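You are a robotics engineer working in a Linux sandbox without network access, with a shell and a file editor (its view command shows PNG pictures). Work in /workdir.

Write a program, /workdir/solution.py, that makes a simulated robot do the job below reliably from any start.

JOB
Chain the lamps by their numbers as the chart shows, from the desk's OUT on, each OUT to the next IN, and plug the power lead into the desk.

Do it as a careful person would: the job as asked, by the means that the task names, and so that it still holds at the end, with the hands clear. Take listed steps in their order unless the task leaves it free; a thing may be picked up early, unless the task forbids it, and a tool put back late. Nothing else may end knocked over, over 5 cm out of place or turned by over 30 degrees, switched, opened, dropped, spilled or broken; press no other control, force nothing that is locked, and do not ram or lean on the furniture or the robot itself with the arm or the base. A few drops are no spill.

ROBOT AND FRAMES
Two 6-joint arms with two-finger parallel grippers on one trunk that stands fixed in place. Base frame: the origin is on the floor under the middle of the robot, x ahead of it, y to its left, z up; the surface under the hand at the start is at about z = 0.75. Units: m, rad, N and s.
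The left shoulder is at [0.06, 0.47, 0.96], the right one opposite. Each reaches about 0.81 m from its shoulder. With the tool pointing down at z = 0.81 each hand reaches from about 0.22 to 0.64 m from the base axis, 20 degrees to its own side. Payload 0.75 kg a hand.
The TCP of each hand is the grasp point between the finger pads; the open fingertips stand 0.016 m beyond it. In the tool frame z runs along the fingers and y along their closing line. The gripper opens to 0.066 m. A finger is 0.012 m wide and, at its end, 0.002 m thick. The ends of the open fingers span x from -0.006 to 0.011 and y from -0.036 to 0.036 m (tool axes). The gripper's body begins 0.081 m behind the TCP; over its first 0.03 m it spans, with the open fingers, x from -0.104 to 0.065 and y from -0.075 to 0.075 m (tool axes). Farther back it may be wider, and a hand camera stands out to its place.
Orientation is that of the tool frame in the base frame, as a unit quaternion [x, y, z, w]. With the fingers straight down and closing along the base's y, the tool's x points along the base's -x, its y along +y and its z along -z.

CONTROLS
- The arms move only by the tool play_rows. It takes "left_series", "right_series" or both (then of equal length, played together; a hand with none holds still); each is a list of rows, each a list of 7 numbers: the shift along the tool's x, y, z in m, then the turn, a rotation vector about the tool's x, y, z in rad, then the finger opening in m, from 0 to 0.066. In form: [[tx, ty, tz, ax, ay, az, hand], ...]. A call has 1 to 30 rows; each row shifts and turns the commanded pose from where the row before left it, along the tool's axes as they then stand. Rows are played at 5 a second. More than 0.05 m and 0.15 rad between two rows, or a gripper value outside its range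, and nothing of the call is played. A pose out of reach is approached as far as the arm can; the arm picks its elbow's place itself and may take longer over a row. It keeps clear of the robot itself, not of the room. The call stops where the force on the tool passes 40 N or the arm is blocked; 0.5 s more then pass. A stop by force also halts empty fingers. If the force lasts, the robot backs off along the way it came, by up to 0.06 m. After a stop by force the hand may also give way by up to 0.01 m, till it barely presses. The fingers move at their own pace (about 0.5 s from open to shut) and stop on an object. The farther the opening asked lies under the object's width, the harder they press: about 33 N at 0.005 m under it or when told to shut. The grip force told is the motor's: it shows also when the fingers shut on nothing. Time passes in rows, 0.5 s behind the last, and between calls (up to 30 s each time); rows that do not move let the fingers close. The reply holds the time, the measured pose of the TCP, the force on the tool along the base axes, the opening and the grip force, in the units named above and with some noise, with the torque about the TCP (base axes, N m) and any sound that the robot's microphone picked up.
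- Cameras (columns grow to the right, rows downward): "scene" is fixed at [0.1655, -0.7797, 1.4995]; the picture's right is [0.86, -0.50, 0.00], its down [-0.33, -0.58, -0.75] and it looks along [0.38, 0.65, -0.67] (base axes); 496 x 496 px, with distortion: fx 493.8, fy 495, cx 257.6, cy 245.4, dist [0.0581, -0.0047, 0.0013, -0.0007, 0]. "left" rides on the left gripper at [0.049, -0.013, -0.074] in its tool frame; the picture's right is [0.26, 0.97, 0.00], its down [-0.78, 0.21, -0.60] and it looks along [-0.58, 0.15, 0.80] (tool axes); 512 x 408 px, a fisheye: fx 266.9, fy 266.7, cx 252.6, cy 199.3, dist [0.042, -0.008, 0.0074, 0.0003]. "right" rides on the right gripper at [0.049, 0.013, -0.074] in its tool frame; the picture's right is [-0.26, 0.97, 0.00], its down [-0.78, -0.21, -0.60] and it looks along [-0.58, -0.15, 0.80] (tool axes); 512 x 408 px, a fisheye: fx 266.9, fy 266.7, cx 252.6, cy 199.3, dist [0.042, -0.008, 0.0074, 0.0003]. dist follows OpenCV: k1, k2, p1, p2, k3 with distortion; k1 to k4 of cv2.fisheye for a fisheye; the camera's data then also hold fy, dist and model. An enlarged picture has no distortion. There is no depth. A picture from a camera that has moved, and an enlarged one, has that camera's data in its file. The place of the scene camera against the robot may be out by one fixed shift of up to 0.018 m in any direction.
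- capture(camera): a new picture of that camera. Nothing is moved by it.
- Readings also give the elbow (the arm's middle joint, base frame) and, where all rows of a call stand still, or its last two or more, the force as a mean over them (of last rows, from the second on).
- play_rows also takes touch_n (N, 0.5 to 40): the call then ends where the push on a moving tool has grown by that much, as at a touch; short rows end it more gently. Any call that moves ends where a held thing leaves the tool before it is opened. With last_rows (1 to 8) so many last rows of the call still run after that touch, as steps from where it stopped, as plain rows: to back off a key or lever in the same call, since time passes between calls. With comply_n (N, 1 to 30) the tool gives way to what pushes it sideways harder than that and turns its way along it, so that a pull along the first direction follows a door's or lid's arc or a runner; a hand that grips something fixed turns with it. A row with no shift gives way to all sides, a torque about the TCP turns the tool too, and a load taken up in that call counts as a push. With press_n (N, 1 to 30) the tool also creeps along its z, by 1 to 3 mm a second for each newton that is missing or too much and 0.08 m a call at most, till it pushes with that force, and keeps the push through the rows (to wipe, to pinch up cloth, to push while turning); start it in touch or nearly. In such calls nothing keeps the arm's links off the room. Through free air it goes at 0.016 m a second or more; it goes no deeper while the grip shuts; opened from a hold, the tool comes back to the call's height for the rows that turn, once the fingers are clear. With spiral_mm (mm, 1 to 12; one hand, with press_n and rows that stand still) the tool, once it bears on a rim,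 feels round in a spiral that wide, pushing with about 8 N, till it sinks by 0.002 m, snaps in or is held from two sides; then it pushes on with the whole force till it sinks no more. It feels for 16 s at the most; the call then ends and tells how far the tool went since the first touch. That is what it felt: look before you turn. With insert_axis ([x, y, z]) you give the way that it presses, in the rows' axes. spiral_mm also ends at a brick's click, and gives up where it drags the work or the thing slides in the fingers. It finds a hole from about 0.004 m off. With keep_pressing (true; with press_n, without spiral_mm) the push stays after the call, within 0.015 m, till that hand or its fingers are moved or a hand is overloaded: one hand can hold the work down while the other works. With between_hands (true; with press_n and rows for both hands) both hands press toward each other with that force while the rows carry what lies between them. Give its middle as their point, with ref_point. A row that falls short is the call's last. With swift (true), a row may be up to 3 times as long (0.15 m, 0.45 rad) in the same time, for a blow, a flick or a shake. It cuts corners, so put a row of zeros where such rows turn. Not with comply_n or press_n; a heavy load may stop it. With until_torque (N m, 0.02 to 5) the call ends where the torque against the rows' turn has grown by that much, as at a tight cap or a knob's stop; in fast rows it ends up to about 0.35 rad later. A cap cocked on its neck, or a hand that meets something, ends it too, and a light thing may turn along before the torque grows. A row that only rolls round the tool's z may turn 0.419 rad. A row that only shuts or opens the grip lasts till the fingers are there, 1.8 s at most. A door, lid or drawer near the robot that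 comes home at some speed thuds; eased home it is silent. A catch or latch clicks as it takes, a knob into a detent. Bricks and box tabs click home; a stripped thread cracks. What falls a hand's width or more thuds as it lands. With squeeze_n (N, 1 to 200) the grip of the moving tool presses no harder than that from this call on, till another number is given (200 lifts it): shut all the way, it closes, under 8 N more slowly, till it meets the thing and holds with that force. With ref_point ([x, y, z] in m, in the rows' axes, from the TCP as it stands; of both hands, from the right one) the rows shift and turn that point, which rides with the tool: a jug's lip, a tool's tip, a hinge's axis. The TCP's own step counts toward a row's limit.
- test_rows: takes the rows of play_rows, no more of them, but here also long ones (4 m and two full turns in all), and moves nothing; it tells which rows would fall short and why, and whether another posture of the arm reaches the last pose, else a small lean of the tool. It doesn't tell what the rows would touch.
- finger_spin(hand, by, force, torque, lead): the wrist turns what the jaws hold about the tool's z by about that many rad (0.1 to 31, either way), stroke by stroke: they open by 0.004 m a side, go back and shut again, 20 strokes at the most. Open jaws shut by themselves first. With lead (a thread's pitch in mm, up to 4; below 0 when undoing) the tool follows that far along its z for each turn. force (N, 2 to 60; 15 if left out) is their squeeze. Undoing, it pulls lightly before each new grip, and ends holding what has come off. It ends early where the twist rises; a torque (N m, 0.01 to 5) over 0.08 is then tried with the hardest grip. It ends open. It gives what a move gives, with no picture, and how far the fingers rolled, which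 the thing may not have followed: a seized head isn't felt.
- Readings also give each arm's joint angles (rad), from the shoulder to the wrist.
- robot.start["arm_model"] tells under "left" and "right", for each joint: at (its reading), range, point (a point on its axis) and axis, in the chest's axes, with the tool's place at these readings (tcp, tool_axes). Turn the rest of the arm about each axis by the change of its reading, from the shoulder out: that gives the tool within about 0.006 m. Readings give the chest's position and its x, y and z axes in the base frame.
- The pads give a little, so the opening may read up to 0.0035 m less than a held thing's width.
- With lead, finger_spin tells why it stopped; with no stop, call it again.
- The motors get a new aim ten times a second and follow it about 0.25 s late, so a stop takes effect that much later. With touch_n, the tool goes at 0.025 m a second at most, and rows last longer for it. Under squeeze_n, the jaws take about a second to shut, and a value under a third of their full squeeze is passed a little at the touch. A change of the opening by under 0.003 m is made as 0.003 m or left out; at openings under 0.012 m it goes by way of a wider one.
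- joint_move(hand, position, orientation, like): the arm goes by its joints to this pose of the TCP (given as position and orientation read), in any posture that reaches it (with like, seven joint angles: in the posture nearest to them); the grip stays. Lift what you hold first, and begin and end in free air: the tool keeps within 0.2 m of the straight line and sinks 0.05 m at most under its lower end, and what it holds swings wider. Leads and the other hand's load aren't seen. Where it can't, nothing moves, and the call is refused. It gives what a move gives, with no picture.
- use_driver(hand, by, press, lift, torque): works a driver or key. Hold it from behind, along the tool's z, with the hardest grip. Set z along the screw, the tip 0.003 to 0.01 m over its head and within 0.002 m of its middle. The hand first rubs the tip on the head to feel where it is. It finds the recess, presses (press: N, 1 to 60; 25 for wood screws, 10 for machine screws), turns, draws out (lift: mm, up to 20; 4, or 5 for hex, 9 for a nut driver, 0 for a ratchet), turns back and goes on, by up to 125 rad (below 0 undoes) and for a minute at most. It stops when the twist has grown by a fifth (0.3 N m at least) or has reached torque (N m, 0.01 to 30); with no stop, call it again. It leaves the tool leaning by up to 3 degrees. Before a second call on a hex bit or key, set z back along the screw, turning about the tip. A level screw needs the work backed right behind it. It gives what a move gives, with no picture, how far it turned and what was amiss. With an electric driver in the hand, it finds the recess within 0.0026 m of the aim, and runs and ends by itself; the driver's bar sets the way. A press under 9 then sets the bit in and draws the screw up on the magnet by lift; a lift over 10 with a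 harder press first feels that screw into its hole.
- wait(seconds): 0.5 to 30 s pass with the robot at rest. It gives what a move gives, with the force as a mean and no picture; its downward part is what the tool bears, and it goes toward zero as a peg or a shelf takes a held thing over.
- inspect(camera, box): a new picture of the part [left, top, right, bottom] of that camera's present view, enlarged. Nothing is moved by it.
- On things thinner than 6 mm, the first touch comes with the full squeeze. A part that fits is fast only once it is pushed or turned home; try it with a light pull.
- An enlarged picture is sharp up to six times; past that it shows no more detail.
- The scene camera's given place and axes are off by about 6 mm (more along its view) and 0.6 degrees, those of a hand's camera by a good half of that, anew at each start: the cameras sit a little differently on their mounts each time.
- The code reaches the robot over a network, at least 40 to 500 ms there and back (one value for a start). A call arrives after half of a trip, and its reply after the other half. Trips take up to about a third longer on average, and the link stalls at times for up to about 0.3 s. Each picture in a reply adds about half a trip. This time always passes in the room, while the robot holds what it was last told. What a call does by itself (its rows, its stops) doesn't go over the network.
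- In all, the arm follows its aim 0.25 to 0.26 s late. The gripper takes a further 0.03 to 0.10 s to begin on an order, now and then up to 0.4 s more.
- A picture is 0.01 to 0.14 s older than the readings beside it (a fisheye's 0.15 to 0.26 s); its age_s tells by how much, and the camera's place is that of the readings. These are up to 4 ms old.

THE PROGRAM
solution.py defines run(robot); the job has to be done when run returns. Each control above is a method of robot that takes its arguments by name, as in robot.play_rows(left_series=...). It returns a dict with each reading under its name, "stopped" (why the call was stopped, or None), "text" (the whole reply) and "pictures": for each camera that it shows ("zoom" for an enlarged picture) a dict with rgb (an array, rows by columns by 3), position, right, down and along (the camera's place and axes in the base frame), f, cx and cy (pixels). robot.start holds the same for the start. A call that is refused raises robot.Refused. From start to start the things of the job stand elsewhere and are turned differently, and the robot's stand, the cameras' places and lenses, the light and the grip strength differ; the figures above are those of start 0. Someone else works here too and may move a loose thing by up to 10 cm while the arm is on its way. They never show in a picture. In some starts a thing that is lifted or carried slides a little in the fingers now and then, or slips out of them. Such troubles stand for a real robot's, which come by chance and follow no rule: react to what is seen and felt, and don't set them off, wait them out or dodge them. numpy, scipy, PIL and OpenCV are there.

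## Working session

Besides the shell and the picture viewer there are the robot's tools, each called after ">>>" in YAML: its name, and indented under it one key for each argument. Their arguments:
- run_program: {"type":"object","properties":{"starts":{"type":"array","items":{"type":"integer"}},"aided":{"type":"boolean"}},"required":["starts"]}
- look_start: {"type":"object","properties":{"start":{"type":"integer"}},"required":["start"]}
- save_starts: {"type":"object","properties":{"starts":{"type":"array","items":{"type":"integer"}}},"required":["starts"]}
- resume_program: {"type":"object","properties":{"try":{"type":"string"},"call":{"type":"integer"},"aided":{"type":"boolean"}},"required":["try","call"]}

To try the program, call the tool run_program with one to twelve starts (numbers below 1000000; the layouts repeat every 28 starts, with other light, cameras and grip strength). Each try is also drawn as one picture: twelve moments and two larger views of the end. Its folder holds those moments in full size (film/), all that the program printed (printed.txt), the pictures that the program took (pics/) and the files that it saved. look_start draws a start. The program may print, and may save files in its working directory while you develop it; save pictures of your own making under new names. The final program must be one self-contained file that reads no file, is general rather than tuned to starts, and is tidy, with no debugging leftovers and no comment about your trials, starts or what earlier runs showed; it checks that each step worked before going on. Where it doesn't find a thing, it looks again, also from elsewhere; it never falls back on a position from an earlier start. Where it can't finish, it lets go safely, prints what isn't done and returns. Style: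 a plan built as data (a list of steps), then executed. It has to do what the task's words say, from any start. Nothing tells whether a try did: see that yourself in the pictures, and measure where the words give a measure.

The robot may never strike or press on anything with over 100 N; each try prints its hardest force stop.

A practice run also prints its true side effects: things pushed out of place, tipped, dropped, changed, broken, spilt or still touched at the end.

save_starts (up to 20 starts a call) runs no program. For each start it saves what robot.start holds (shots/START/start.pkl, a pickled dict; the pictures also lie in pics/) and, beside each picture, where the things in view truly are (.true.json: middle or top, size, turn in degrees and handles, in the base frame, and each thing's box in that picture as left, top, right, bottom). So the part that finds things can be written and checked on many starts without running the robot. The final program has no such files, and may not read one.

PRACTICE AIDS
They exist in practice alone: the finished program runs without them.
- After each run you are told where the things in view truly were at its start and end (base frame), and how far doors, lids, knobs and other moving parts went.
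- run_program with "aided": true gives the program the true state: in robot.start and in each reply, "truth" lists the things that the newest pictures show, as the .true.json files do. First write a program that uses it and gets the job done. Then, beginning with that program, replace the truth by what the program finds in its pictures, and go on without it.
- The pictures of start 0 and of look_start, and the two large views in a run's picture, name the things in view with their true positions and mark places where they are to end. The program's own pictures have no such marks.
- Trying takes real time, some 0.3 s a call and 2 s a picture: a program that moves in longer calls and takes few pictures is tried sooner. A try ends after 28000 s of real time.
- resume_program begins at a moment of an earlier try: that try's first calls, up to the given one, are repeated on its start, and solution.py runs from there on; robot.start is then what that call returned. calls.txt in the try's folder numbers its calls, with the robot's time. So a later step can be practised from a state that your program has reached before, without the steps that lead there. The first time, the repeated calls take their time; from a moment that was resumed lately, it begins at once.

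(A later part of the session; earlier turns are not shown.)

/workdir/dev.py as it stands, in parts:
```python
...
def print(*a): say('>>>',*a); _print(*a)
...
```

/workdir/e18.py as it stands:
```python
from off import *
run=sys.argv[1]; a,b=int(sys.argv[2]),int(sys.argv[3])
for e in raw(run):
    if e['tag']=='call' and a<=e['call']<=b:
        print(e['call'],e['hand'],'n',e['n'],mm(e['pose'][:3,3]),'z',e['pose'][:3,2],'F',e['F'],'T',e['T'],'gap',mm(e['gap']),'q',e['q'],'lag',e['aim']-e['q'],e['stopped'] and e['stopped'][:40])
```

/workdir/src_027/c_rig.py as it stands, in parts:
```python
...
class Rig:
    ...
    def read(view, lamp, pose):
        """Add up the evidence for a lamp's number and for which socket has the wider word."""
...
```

```bash
cd /workdir && ls runs/028_start62 runs/028_start62/film; cut -c1-200 runs/028_start62/trace.txt | sed -n 1,400p | awk '$1>=140 && $1<=330'
```

```text
runs/028_start62:
calls.txt
film
film.png
log.pkl
pics
printed.txt
solution.py
trace.txt

runs/028_start62/film:
00_0s.png
01_36s.png
02_68s.png
03_114s.png
04_159s.png
05_220s.png
06_313s.png
07_436s.png
08_567s.png
09_701s.png
10_820s.png
11_919s.png
 145   193 pick left tilt 18 skew 0 along -17 SNUG CROSSED red(408,133,-40,1.00) gap 15.8 seat    2.9    0.3    1.1 |  -0.6  -4.4  -0.4
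 148   198   see True kin [-30.5  -0.1  -0.3] vis [-30.5  -0.1  -0.5] seat    0.1    0.0   -0.1 |   0.4  -0.2  -0.2 q 0.92
 152   202   see True kin [-5.8 -0.4 -0. ] vis [-5.9 -0.6  0.2] seat    0.1    0.0   -0.1 |  -0.0  -0.2  -0.1 q 0.96
 155   206   press 5 [ 1.7 -0.   0.3] F [-11.5   6.5   2.4] lag [14.6 12.   1.3] 
 156   206   see True kin [ 1.7 -0.   0.3] vis [ 1.  -0.   1.2] seat   -0.9   -0.2    0.9 |   0.1  -0.3   0.1 q 0.92
 157   209   press 8 [4.2 0.1 1.1] F [-14.2   5.8  -0.2] lag [20.6 18.6  3.6] 
 158   210   press 10 [ 5.6 -0.1  1.2] F [-15.1   5.1   0.8] lag [27.2 23.6  4.7] 
 159   211   press 12 [ 6.3 -0.8  1.2] F [-13.1  -0.2   0.9] lag [32.8 28.9  6.1] 
 160   212   press 14 [ 6.5 -0.7  1.1] F [-19.1   2.8   1.6] lag [38.1 33.   7.4] 
 161   213   press 16 [ 6.9 -0.9  0.9] F [-24.2   6.3   0.8] lag [42.7 38.1  8.9] 
 162   214   press 19 [ 8.3 -0.5  0.8] F [-21.4   1.7  -0.9] lag [48.8 45.  10.8] 
 163   215    !! None snap []
 163   215   press 22 [11.1 -0.2  0.8] F [-23.2   1.5  -1. ] lag [49.9 44.2 13.9] 
 168   221    out 0.1   -1.3    0.2    1.3 |  -1.7   2.6  -0.4
 168   221 HOME lamp 1's OUT clicked unit  505.0  149.1  750.0 |   0.0   0.0   0.1
 171   227    over whi(361,-69,-9,0.88) whi(371,-14,-9,0.88)
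 171   227    over blu(455,-178,-4,0.99) blu(450,-233,-4,0.80)
 174   234    over red(448,163,60,0.96)
 174   234 STAGING red(448,163,60,0.96) for [503.6 -78.8]
 174   234    spot  345.6  -65.4  757.6 |  -0.0  -0.0 -109.1 ease 0.87
 183   252 pick left tilt 18 skew 0 along -17  CROSSED red(429,129,60,1.00) gap 15.8 seat    2.5    0.6   -1.2 |   0.4  -1.5   0.3
 189   266 put down  345.6  -65.4  757.6 |  -0.0  -0.0 -109.1
 190   270    !! None thud []
 192   273    over whi(363,-72,-10,0.88) whi(371,-14,-9,0.88)
 192   273    over blu(455,-177,-4,0.97) blu(451,-233,-4,0.79)
 199   284    over red(281,152,120,0.79)
 208   300 pick right tilt 30 skew -22 along -17  red(279,153,127,0.88) gap 13.9 seat    3.2    0.0   -1.0 |   0.0   0.0   0.0
 208   300    spot  431.9  108.5  770.6 |  52.1  17.2  33.8 ease 0.66
 208   300    spot  247.4  -41.2  770.6 | -24.1  64.3 -126.1 ease 1.00
 215   322    !! None pop []
 215   322 put down  247.4  -41.2  770.6 | -24.1  64.3 -126.1
 217   327    over red(423,62,33,0.81)
 217   327    over whi(363,-72,-11,0.88) whi(371,-14,-9,0.88)
 217   327    over blu(455,-178,-4,0.99) blu(450,-233,-4,0.77)
 217   327    over red(423,62,33,0.81)
 219   330    over red(424,59,30,0.88)
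 227   343 pick right tilt 22 skew 0 along -17  red(432,63,33,0.89) gap 13.9 seat    1.0    0.0   -4.2 |   0.0   0.0   0.0
 227   343    spot  391.6   73.1  770.6 |  51.1  21.2  41.5 ease 1.19
 227   343    spot  263.1 -102.0  770.6 | -33.1  54.8 -107.6 ease 1.15
 233   355 put down  391.6   73.1  770.6 |  51.1  21.2  41.5
 235   358    over red(392,83,53,0.53)
 235   358    over whi(361,-71,-7,0.88) whi(371,-14,-10,0.88)
 235   358    over blu(456,-177,-4,1.00) blu(451,-233,-4,0.80)
 235   358    over red(392,83,53,0.53)
 238   365    over red(395,83,51,0.89)
 249   382    slid search, q was 0.00   -4.5    0.0    4.5 |   0.0   0.0   0.0
 249   382 pick right tilt 18 skew 0 along -24 SNUG CROSSED red(358,25,54,0.83) gap 13.8 seat    2.2   -0.6   -0.5 |  -1.2  -6.5   1.6
 249   382    spot  407.5   60.9  770.6 |  51.6  19.1  37.5 ease 1.29
 249   382    spot  256.4 -102.2  770.6 | -30.0  58.3 -114.4 ease 1.55
 255   396 put down  407.5   60.9  770.6 |  51.6  19.1  37.5
 257   399    over red(392,51,9,1.00)
 257   399    over whi(348,-74,-3,0.88) whi(371,-14,-9,0.88)
 257   399    over blu(455,-177,-4,0.99) blu(451,-233,-4,0.78)
 257   399    over red(392,51,9,1.00)
 260   406    over red(393,52,10,0.68)
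 270   422 pick right tilt 18 skew 0 along -17  CROSSED red(355,42,10,1.00) gap 15.8 seat    2.1   -0.1    0.7 |  -0.2  -1.0   0.2
 273   428   see True kin [-30.5  -3.1  -0.3] vis [-32.8  -2.8  -1.1] seat    0.5   -0.2   -0.4 |  -0.2  -0.4   0.1 q 0.99
 277   432   see True kin [-8.8  2.3 -0.3] vis [-8.9  2.1 -0.9] seat   -0.4    0.1    0.4 |   0.4   0.4  -0.2 q 0.95
 279   434   see True kin [-7.1  1.4 -1.1] vis [-7.   1.7 -1.4] seat    0.0   -0.0   -0.0 |   0.0  -0.0   0.0 q 0.99
 281   436   see True kin [-6.9  1.8 -1.1] vis [-6.9  1.7 -1.5] seat    0.0   -0.0   -0.0 |   0.0   0.0  -0.0 q 1.00
 283   438   see True kin [-5.6  3.1 -0.2] vis [-5.7  3.3 -0.2] seat    0.0    0.0   -0.0 |   0.1  -0.1   0.0 q 0.96
 286   442   press 5 [-1.   2.7 -0. ] F [-18.5  -8.2   3.5] lag [ 27.  -20.9   1.9] 
 287   442   see True kin [-1.   2.7 -0. ] vis [-2.   2.6 -0.7] seat    0.1   -0.1   -0.4 |   0.6   0.5  -0.0 q 0.98
 288   444   press 8 [-1.   2.7 -0.3] F [-22.3  -9.8   5.4] lag [ 34.  -26.2   3.3] 
 289   445   press 10 [-1.   2.8 -0.3] F [-20.3  -4.1   5.7] lag [ 40.7 -31.6   5. ] 
 290   448   press -3 [-8.5  4.6 -4.8] F [ 7.8  9.3 -4.2] lag [ 2.9  2.1 13.5] 
 292   449   see True kin [-23.7  -6.4  -1.1] vis [-23.6  -6.8  -0.7] seat    0.4   -0.1    0.0 |  -0.8  -1.1   0.2 q 0.99
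 296   453   see True kin [-7.5  1.7  0.2] vis [-8.   1.3 -0.1] seat   -0.6    0.2    0.5 |   0.3   0.6  -0.2 q 0.97
 298   455   see True kin [-5.9  3.   0.1] vis [-5.9  2.8 -0.3] seat    0.1   -0.0   -0.1 |   0.1  -0.1  -0.0 q 0.96
 300   457   see True kin [-5.6  3.1 -0.1] vis [-5.9  2.8 -0.5] seat   -0.0    0.0    0.0 |  -0.0   0.1  -0.0 q 0.97
 302   459   see True kin [-5.3  2.5 -0.4] vis [-5.5  2.3 -0.8] seat    0.0   -0.0   -0.0 |   0.1  -0.0   0.0 q 0.96
 305   463   press 5 [ 2.6 -0.3  0.2] F [-13.3  -7.5   2. ] lag [ 22.7 -18.6   0.8] 
 306   463   see True kin [ 2.6 -0.3  0.2] vis [ 2.  -0.   0.3] seat   -0.5    0.1    0.4 |  -0.2  -0.2   0.2 q 1.00
 307   466   press 8 [ 5.6 -0.2  0.9] F [-16.8  -5.6   1.9] lag [ 30.4 -26.5   2.5] 
 308   467   press 10 [7.1 0.2 0.9] F [-21.2  -7.6   3.3] lag [ 38.3 -32.6   4.3] 
 309   468   press 12 [7.8 0.5 1.1] F [-21.   -4.4   4.2] lag [ 44.6 -38.1   5.3] 
 310   469    !! None snap []
 310   469   press 14 [11.8 -0.8  0.9] F [-22.   -3.5   1.2] lag [ 47.1 -42.2   7.1] 
 315   474    out 0.2   -1.1    0.0    1.2 |   1.2   2.7  -0.4
 315   474 HOME lamp 2's IN clicked unit  506.5 -106.6  750.0 |   0.0   0.0   0.1
 317   477    over whi(349,-74,-3,0.89) whi(382,-16,0,0.88)
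 317   477    over blu(450,-233,-4,0.99) blu(455,-178,-4,0.97)
 317   477    over whi(349,-74,-3,0.89) whi(382,-16,0,0.88)
 319   480    over whi(349,-74,-4,0.88) whi(382,-16,0,0.88)
 328   492 pick right tilt 18 skew 0 along -17  whi(352,-74,-2,0.88) gap 15.9 seat   -1.1    0.1   -0.9 |   0.3  -1.9   0.8
```

View /workdir/runs/028_start62/film.png

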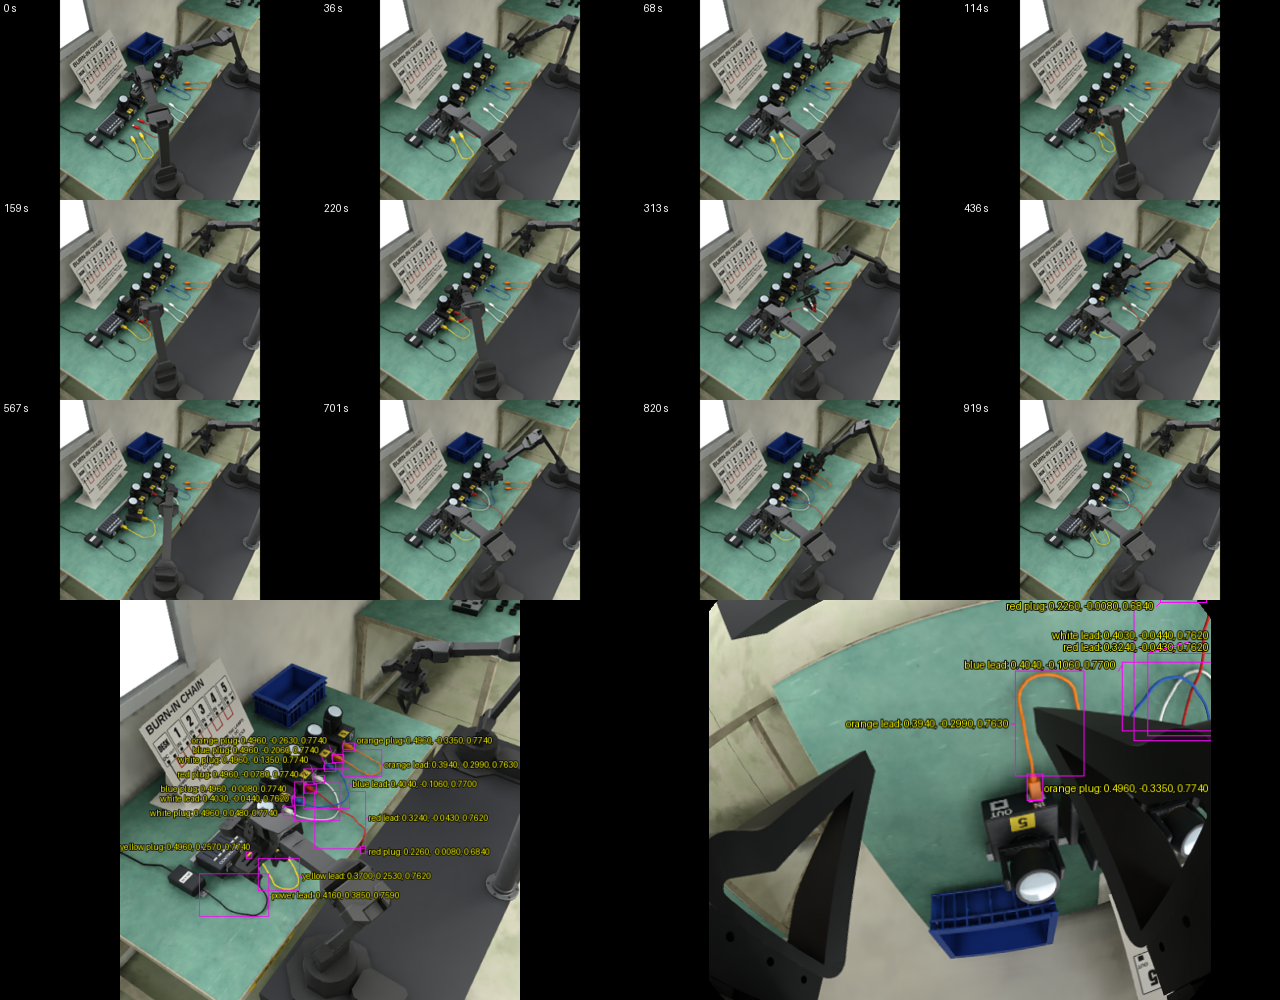

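```bash
cd /workdir && cat vw.py; python3 vw.py 28/62:40-240 -c6 -n; cut -c1-200 runs/028_start62/trace.txt | awk '$1>=30 && $1<=145' | grep -v "press\| see "
```

```text
from off import *
ims=[]; cols=4; nofit=False
for a in sys.argv[1:]:
    if a.startswith('-c'): cols=int(a[2:]); continue
    if a=='-n': nofit=True; continue
    run,sel=a.split(':'); run=run.replace('/','_start'); run=run.zfill(3+len(run)-run.index('_'))
    if sel[0].isdigit():
        s=set()
        for p in sel.split(','):
            b=list(map(int,p.split('-'))); s|=set(range(b[0],b[-1]+1))
        sel=s
    ims+=[draw(v,fits=not nofit) for v in views(run,sel)]
g=grid(ims,cols)
if g.shape[1]>1700: g=cv2.resize(g,None,fx=1700/g.shape[1],fy=1700/g.shape[1],interpolation=cv2.INTER_AREA)
save('a.png',g); print(len(ims))
51
  40    54 gaps [(503, 291, -1.2, True), (504, 149, 0.1, True), (504, 21, 0.1, True), (504, -107, 0.1, True), (504, -235, 0.0, True), (503, -362, -0.1, True)]
  42    56    over yel(381,236,-27,0.92) yel(407,285,-28,0.89)
  42    56    over red(450,208,3,0.93)
  44    59    over yel(408,284,-28,0.82) yel(381,235,-26,0.81)
  44    59    over red(451,207,2,0.94) red(453,151,3,0.93)
  47    65    over blu(456,-176,-4,0.99)
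  47    65    over whi(362,-68,-9,0.88) whi(371,-13,-9,0.70)
  49    68    over ora(339,-255,37,0.97) ora(373,-300,37,0.86)
  49    68    over blu(450,-234,-4,0.97) blu(455,-178,-5,0.96)
  49    68    over whi(361,-69,-9,0.70)
  51    71    over ora(372,-300,37,0.99) ora(340,-255,36,0.77)
  51    71    over blu(450,-233,-5,0.90)
  51    71 plan the desk's OUT 256 yel(407,285,-28,0.89)
  51    71 plan lamp 1's IN 177 yel(381,236,-27,0.92)
  51    71 plan lamp 1's OUT 121 red(451,207,2,0.94)
  51    71 plan lamp 2's IN -79 red(453,151,3,0.93)
  51    71 plan lamp 2's OUT -135 whi(362,-68,-9,0.88)
  51    71 plan lamp 3's IN 49 whi(371,-13,-9,0.70)
  51    71 plan lamp 3's OUT -7 blu(456,-176,-4,0.99)
  51    71 plan lamp 4's IN -207 blu(450,-234,-4,0.97)
  51    71 plan lamp 4's OUT -263 ora(339,-255,37,0.97)
  51    71 plan lamp 5's IN -334 ora(372,-300,37,0.99)
  54    75    over yel(381,235,-28,0.80) yel(408,284,-28,0.76)
  54    75    over red(451,206,1,0.93) red(454,151,2,0.92)
  54    75 IN THE WAY the desk's OUT red(451,206,1,0.93) of lamp 1's OUT by 30
  54    75    spot  437.3  106.0  757.6 |   0.0   0.0 -41.2 ease 1.00
  63    87 pick left tilt 18 skew 0 along -17  CROSSED red(411,205,2,0.99) gap 15.8 seat    0.0    0.5   -1.2 |   0.3  -0.7   0.1
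  69    96 put down  437.3  106.0  757.6 |   0.0   0.0 -41.2
  71    99    over yel(381,235,-28,0.88) yel(407,285,-28,0.84)
  71    99    over red(452,153,6,0.99) red(436,109,-40,0.68)
  71    99    over bla(462,342,7,0.86)
  71    99    over yel(381,235,-28,0.88) yel(407,285,-28,0.84)
  80   111 pick left tilt 18 skew 0 along -17  CROSSED yel(376,299,-28,1.00) gap 15.8 seat    0.7    0.4   -2.7 |  -0.0  -0.6  -0.2
  96   130    !! None snap []
 101   136    out 0.3   -2.0    0.1    2.1 |  -1.8   2.9  -1.1
 101   136 HOME the desk's OUT clicked unit  504.6  289.8  750.0 |   0.0   0.0  -0.1
 103   139    over yel(429,192,-27,0.87)
 103   139    over red(438,108,-41,0.92) red(453,152,6,0.89)
 103   139    over bla(463,342,8,0.89)
 103   139    over yel(429,192,-27,0.87)
 112   151 pick left tilt 18 skew 0 along -17  CROSSED yel(395,208,-26,1.00) gap 15.9 seat    2.7    1.0   -1.7 |   0.0  -1.9   1.3
 129   172    !! None snap []
 134   178    out 0.2   -1.9   -0.1    2.2 |  -1.2   3.0  -0.2
 134   178 HOME lamp 1's IN clicked unit  504.2  149.7  750.0 |   0.0   0.0  -0.6
 136   180    over red(453,152,4,0.89) red(438,108,-41,0.86)
 136   180    over whi(372,-13,-8,0.88)
 136   180    over bla(467,343,9,0.49)
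 136   180    over red(453,152,4,0.89) red(438,108,-41,0.86)
 145   193 pick left tilt 18 skew 0 along -17 SNUG CROSSED red(408,133,-40,1.00) gap 15.8 seat    2.9    0.3    1.1 |  -0.6  -4.4  -0.4
```

```bash
cd /workdir && python3 vw.py 28/62:165-240 -c5 -n; python3 e18.py 028_start62 176 217
```

```text
18
177 left n 3 [438.3 145.2 793.7] z [ 0.16  0.27 -0.95] F [ 0.9 -1.4  2.1] T [0.18 0.05 0.13] gap 33.8 q [ 0.85  0.78  1.3  -0.38  1.17  2.04] lag [-0.    0.01  0.01 -0.   -0.01 -0.01] None
178 left n 2 [437.6 145.1 783.2] z [ 0.15  0.27 -0.95] F [ 0.3 -0.8  1.9] T [0.11 0.15 0.12] gap 33.8 q [ 0.85  0.8   1.31 -0.38  1.15  2.04] lag [-0.    0.01  0.01 -0.   -0.01 -0.  ] None
179 left n 2 [438.  144.6 772.5] z [ 0.15  0.27 -0.95] F [-7.6  7.1  4.5] T [0.03 0.18 0.07] gap 33.4 q [ 0.85  0.83  1.3  -0.39  1.14  2.04] lag [-0.01  0.    0.   -0.   -0.02  0.  ] None
181 left n 1 [439.3 143.8 772.4] z [ 0.16  0.27 -0.95] F [-2.9  1.9  4.1] T [0.17 0.21 0.14] gap 15.8 q [ 0.85  0.83  1.3  -0.39  1.13  2.04] lag [-0.01  0.    0.   -0.   -0.01  0.  ] None
182 left n 6 [420.1 111.9 791.3] z [ 0.15  0.28 -0.95] F [ 2.4 -0.4 -4.6] T [-0.15 -0.19 -0.08] gap 15.8 q [ 0.92  0.84  1.2  -0.37  1.24  2.08] lag [ 0.   -0.03  0.01  0.   -0.01 -0.  ] None
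184 left n 30 [353.2 -44.5 789.1] z [-0.09 -0.26 -0.96] F [ 1.3 -1.2  2.8] T [ 0.23  0.02 -0.04] gap 15.9 q [ 1.    0.94  0.99  0.19  1.05 -1.02] lag [ 0.    0.01  0.01  0.01 -0.01 -0.01] None
185 left n 2 [354.5 -46.8 787.6] z [-0.1  -0.27 -0.96] F [-6.7 12.1 13.5] T [ 0.09  0.24 -0.15] gap 15.8 q [ 1.    0.95  0.98  0.19  1.05 -1.03] lag [ 0.    0.01  0.02  0.01 -0.02 -0.  ] None
186 left n 3 [356.6 -49.7 784.2] z [-0.08 -0.29 -0.95] F [ 0.6  2.  19.9] T [ 0.17  0.49 -0.2 ] gap 15.9 q [ 1.    0.95  0.99  0.2   1.01 -1.03] lag [ 0.01  0.03  0.02  0.   -0.01 -0.01] None
187 left n 4 [357.2 -49.9 784.5] z [-0.07 -0.29 -0.96] F [ 3.7 -5.9  3.6] T [0.15 0.22 0.03] gap 15.9 q [ 1.    0.95  0.99  0.19  1.   -1.02] lag [-0.   -0.01  0.01  0.01 -0.   -0.01] None
188 left n 1 [357.3 -49.6 784.2] z [-0.08 -0.28 -0.96] F [ 4.1 -5.8  0.1] T [ 0.17  0.11 -0.03] gap 26.0 q [ 1.    0.96  0.99  0.19  1.01 -1.02] lag [-0.   -0.01  0.01  0.01 -0.   -0.01] None
189 left n 4 [348.9 -48.  817.9] z [-0.07 -0.27 -0.96] F [  7.4 -11.3  -4. ] T [-0.23 -0.07  0.03] gap 26.0 q [ 1.01  0.88  1.01  0.17  1.06 -0.99] lag [ 0.   -0.03  0.01  0.    0.01 -0.  ] None
190 left n 18 [ 294.8  399.6 1001.3] z [ 0.01 -0.   -1.  ] F [ 4.4 -1.  -1.6] T [-0.14 -0.13 -0.02] gap 26.0 q [ 0.32 -0.37  2.15 -0.07  1.35  0.31] lag [-0.01  0.   -0.01 -0.    0.01 -0.01] None
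191 right n 9 [ 342.   -81.4 1000.1] z [ 0.14  0.   -0.99] F [-4.1 -6.9 -2. ] T [ 0.18 -0.02  0.01] gap 66.0 q [ 1.01  0.38  1.26 -0.16  1.43  1.01] lag [ 0.    0.02 -0.02 -0.    0.01  0.  ] None
193 right n 2 [ 294.5  -51.  1000.9] z [ 0.14 -0.   -0.99] F [-3.9 -8.3 -2.8] T [ 0.21 -0.04  0.05] gap 66.0 q [ 1.13  0.39  1.24 -0.17  1.46  1.12] lag [ 0.    0.01 -0.01 -0.   -0.    0.01] None
195 right n 1 [ 296.   -50.2 1001.1] z [ 0.14  0.   -0.99] F [1.5 3.9 1.5] T [-0.2   0.03  0.03] gap 66.0 q [ 1.13  0.4   1.23 -0.18  1.46  1.13] lag [-0.  0.  0.  0. -0.  0.] None
197 right n 9 [ 298.5 -401.1 1000.6] z [ 0.02  0.02 -1.  ] F [5.3 2.5 0.2] T [ 0.02 -0.21  0.  ] gap 66.0 q [ 0.28 -0.35  2.13 -0.03  1.35  0.27] lag [ 0.01 -0.   -0.   -0.02  0.02  0.02] None
198 left n 10 [233.6  19.3 956.7] z [ 0.14  0.01 -0.99] F [-1.7  8.  -1.5] T [-0.17  0.04 -0.01] gap 65.8 q [ 1.28  0.43  1.32 -0.2   1.36  1.3 ] lag [-0.01  0.   -0.01  0.    0.   -0.  ] None
200 left n 10 [ 295.2  400.  1001.4] z [ 0.02 -0.01 -1.  ] F [ 4.9 -2.2  0.9] T [ 0.   -0.29 -0.01] gap 65.8 q [ 0.31 -0.37  2.15 -0.06  1.34  0.32] lag [-0.01  0.01 -0.01 -0.    0.01 -0.01] None
201 right n 17 [296.4 121.1 798.8] z [-0.08  0.48 -0.87] F [-5.1 -9.1  2.4] T [-0.17  0.04  0.08] gap 34.0 q [ 1.11  0.95  1.02  0.39  0.8  -0.87] lag [ 0.    0.    0.01  0.01 -0.02 -0.  ] None
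203 right n 3 [295.  130.8 788.7] z [-0.21  0.6  -0.77] F [0.3 0.2 2.6] T [-0.01 -0.08  0.02] gap 34.0 q [ 1.06  1.01  1.02  0.73  0.79 -1.23] lag [-0.    0.    0.01  0.01 -0.   -0.01] None
204 right n 2 [291.4 131.8 783.6] z [-0.22  0.6  -0.77] F [ 0.1 -0.8  2.4] T [-0.12  0.05  0.16] gap 34.0 q [ 1.06  1.02  1.02  0.74  0.78 -1.25] lag [ 0.    0.01  0.01  0.01 -0.01 -0.  ] None
205 right n 2 [293.3 131.  770.5] z [-0.22  0.6  -0.77] F [-5.6 -9.1  3.7] T [-0.14  0.08  0.19] gap 34.0 q [ 1.06  1.04  1.01  0.76  0.77 -1.27] lag [-0.    0.01  0.    0.01 -0.01 -0.01] None
207 right n 1 [294.8 131.2 770.7] z [-0.22  0.61 -0.77] F [-6.3 -9.1  3. ] T [ 0.1  -0.18 -0.11] gap 13.9 q [ 1.06  1.04  1.01  0.76  0.77 -1.28] lag [ 0.    0.01 -0.    0.   -0.01  0.  ] None
208 right n 4 [294.1 131.1 789.8] z [-0.22  0.6  -0.77] F [ 6.2 11.3 -6.2] T [ 0.12 -0.06 -0.14] gap 13.9 q [ 1.06  1.01  1.01  0.73  0.8  -1.24] lag [-0.   -0.03  0.02  0.   -0.01  0.  ] None
210 right n 41 [279.8 -32.2 799.3] z [-0.83  0.22 -0.52] F [-1.  -1.7  1.9] T [0.02 0.09 0.48] gap 13.8 q [0.81 1.08 1.01 0.81 1.69 2.74] lag [ 0.01  0.01 -0.   -0.01  0.01  0.03] None
211 right n 2 [278.6 -32.7 790. ] z [-0.83  0.21 -0.52] F [-3.2 -4.   2.6] T [0.12 0.03 0.26] gap 13.8 q [0.81 1.11 1.   0.8  1.69 2.74] lag [ 0.01  0.01 -0.   -0.01  0.01  0.02] None
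212 right n 2 [278.  -31.8 785.7] z [-0.83  0.22 -0.52] F [5.3 1.9 5.2] T [-0.17 -0.31  0.21] gap 13.8 q [0.81 1.11 1.   0.8  1.68 2.74] lag [ 0.01  0.02  0.01 -0.   -0.    0.01] None
213 right n 2 [279.2 -31.3 786. ] z [-0.82  0.22 -0.52] F [-1.8 -1.4  0.1] T [ 0.04 -0.16  0.  ] gap 13.8 q [0.81 1.11 1.   0.8  1.68 2.73] lag [ 0.   -0.01  0.   -0.    0.    0.01] None
214 right n 1 [279.3 -31.1 786.4] z [-0.82  0.22 -0.52] F [ 0.7  0.7 -0.7] T [ 0.02 -0.08  0.06] gap 22.2 q [0.81 1.11 0.99 0.8  1.68 2.73] lag [ 0.   -0.01  0.01 -0.   -0.    0.  ] None
215 right n 4 [270.5 -31.3 825. ] z [-0.82  0.22 -0.52] F [ 7.7  8.4 -5.8] T [ 0.01 -0.25 -0.07] gap 25.8 q [0.82 1.01 1.07 0.81 1.69 2.76] lag [ 0.   -0.02  0.01  0.    0.    0.01] None
216 right n 20 [342.6 -80.4 999.3] z [ 0.14 -0.   -0.99] F [6.2 9.6 1.3] T [-0.14  0.14 -0.03] gap 65.8 q [ 1.01  0.39  1.25 -0.16  1.44  1.01] lag [ 0.   -0.02  0.   -0.01 -0.   -0.01] None
```

View /workdir/v/a.png

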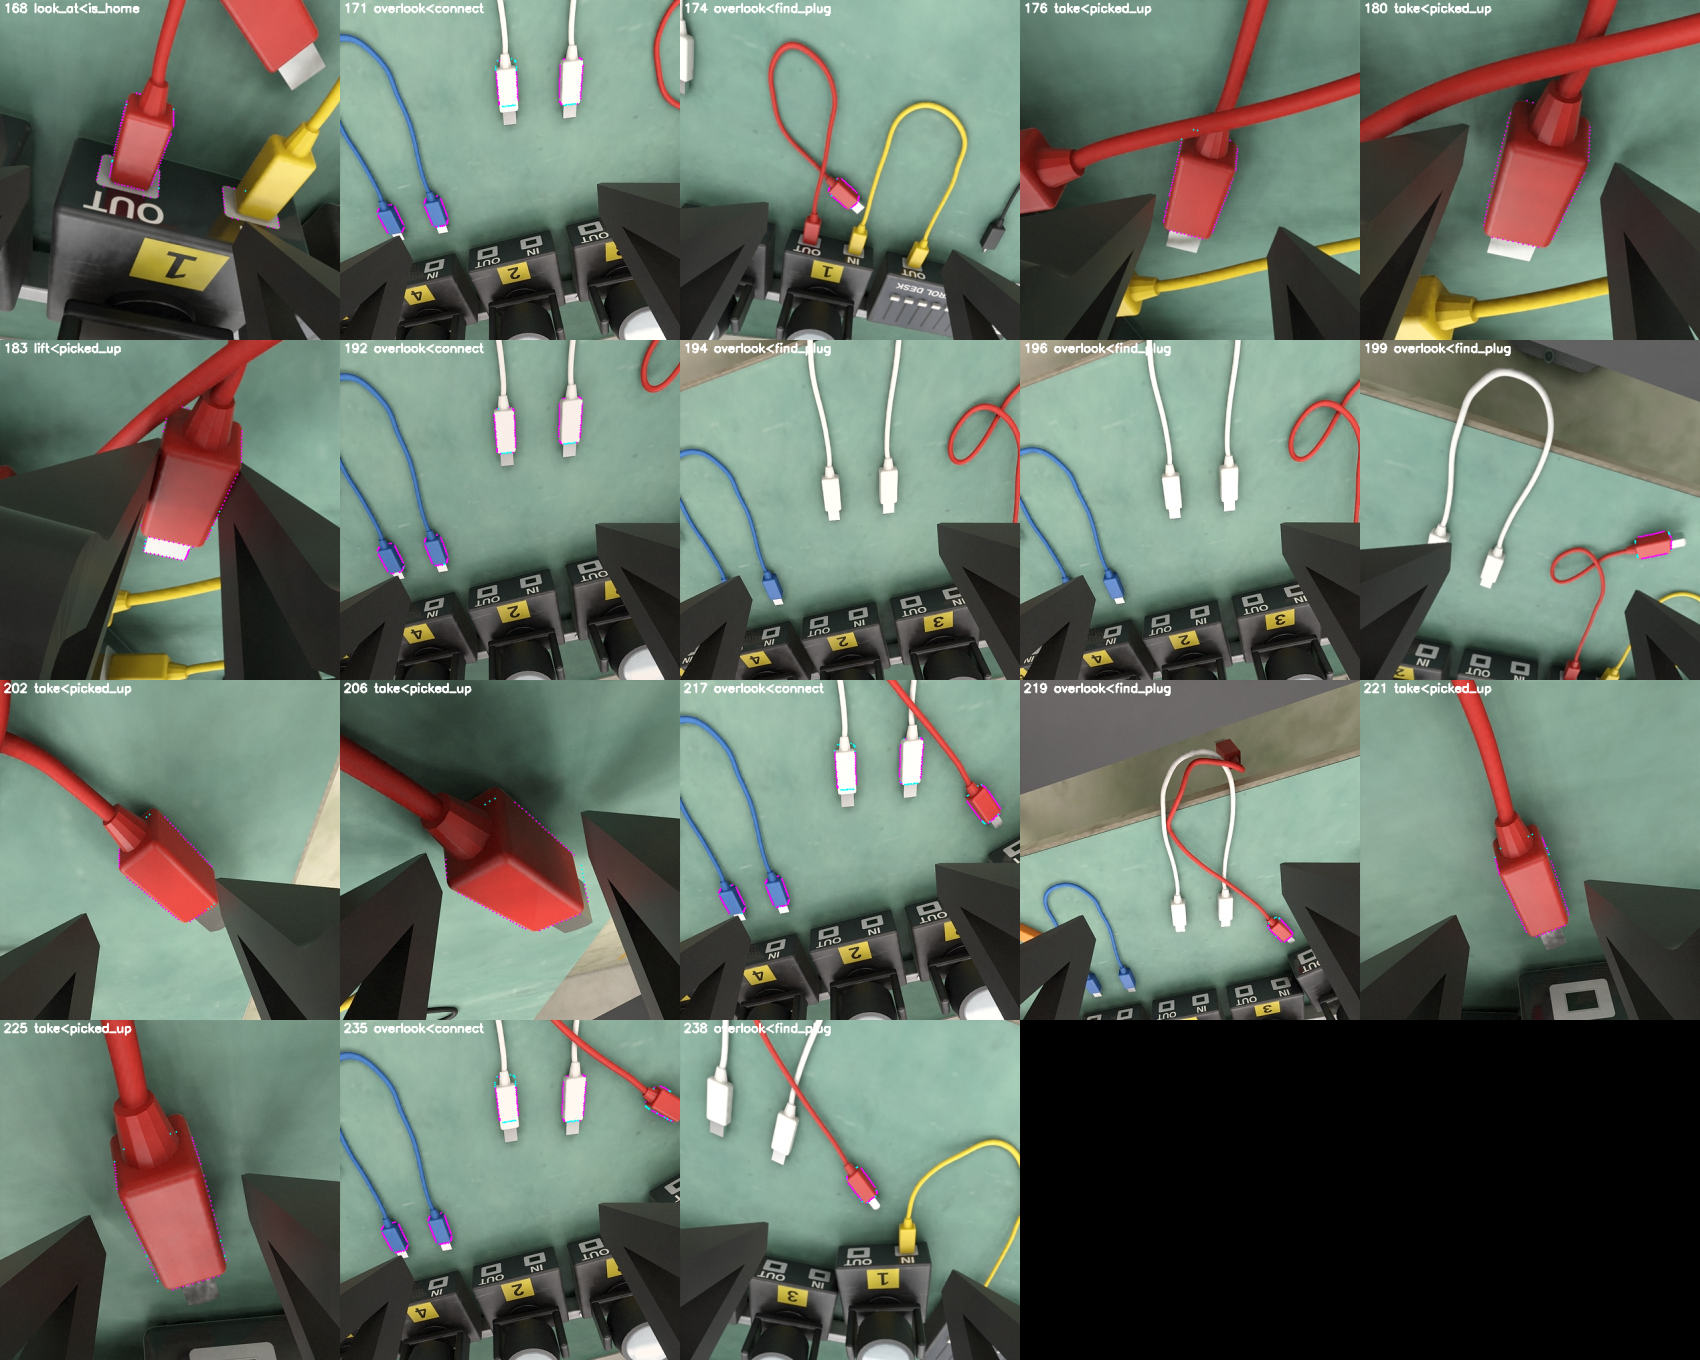

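```bash
cd /workdir && cat > e36.py <<'EOF'
import glob,re,numpy as np,os
seen={}
for d in sorted(glob.glob('runs/02[3-8]_start*')):
    s=int(d.split('start')[1]); 
    if not os.path.exists(d+'/trace.txt'): continue
    T=open(d+'/trace.txt').read()
    P=re.findall(r" plan (.*?) (-?\d+) (\w+)\((-?\d+),(-?\d+),(-?\d+),",T)
    G=re.search(r"gaps \[\((\d+)",T)
    if len(P)<10 or not G: continue
    front=int(G.group(1))
    for a,b in zip(P[0::2],P[1::2]):
        sa,sb=int(a[1]),int(b[1]); side=np.sign(sa-sb)
        pa=np.array(list(map(float,a[3:5]))); ha=np.radians(float(a[5]))
        pb=np.array(list(map(float,b[3:5]))); hb=np.radians(float(b[5]))
        anchor=pa-126*np.array([np.cos(ha),np.sin(ha)])
        tgt=np.array([front-45,sa]); u=(tgt-anchor)/np.linalg.norm(tgt-anchor); n=np.array([-u[1],u[0]])
        pts=[pb+k*np.array([np.cos(hb),np.sin(hb)]) for k in (11,-30)]
        dep=max(side*(p-anchor)@n for p in pts)
        if dep>-25: seen.setdefault((s%28,a[2]),[]).append((s,round(dep),a[1:],b[1:]))
for k in sorted(seen): print(k,[x[:2] for x in seen[k]],seen[k][0][2:])
EOF
python3 e36.py; grep -l "seen clearly" runs/0[12]*/trace.txt; grep -H "pop\|thud" runs/02*/trace.txt | cut -c1-100
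```

```text
(1, 'yel') [(29, -4), (57, -4)] (('159', 'yel', '420', '208', '18'), ('77', 'yel', '438', '154', '17'))
(4, 'yel') [(32, -25), (60, -25)] (('202', 'yel', '511', '232', '-7'), ('125', 'yel', '502', '177', '-11'))
(5, 'yel') [(33, -12), (33, -12), (89, -13)] (('109', 'yel', '241', '74', '78'), ('30', 'yel', '339', '35', '57'))
(6, 'ora') [(6, -8), (34, -8), (62, -6)] (('-263', 'ora', '340', '-257', '36'), ('-335', 'ora', '373', '-301', '37'))
(6, 'red') [(6, 31), (34, 30), (62, 29)] (('120', 'red', '449', '207', '3'), ('-80', 'red', '453', '151', '3'))
(7, 'red') [(35, -7), (63, -6)] (('122', 'red', '497', '163', '5'), ('-74', 'red', '503', '107', '5'))
(9, 'yel') [(37, -11), (65, -11)] (('105', 'yel', '432', '136', '24'), ('29', 'yel', '459', '86', '21'))
(10, 'red') [(38, -12), (66, -11)] (('121', 'red', '469', '155', '25'), ('-79', 'red', '494', '104', '24'))
(23, 'red') [(51, -3)] (('21', 'red', '327', '45', '37'), ('-181', 'red', '360', '0', '37'))
(24, 'red') [(24, -23), (52, -22)] (('119', 'red', '349', '136', '19'), ('-81', 'red', '367', '83', '18'))
(26, 'red') [(54, -12)] (('-38', 'red', '413', '-6', '22'), ('-237', 'red', '435', '-58', '21'))
runs/028_start62/trace.txt
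runs/028_start62/trace.txt: 190   270    !! None thud []
runs/028_start62/trace.txt: 215   322    !! None pop []
```

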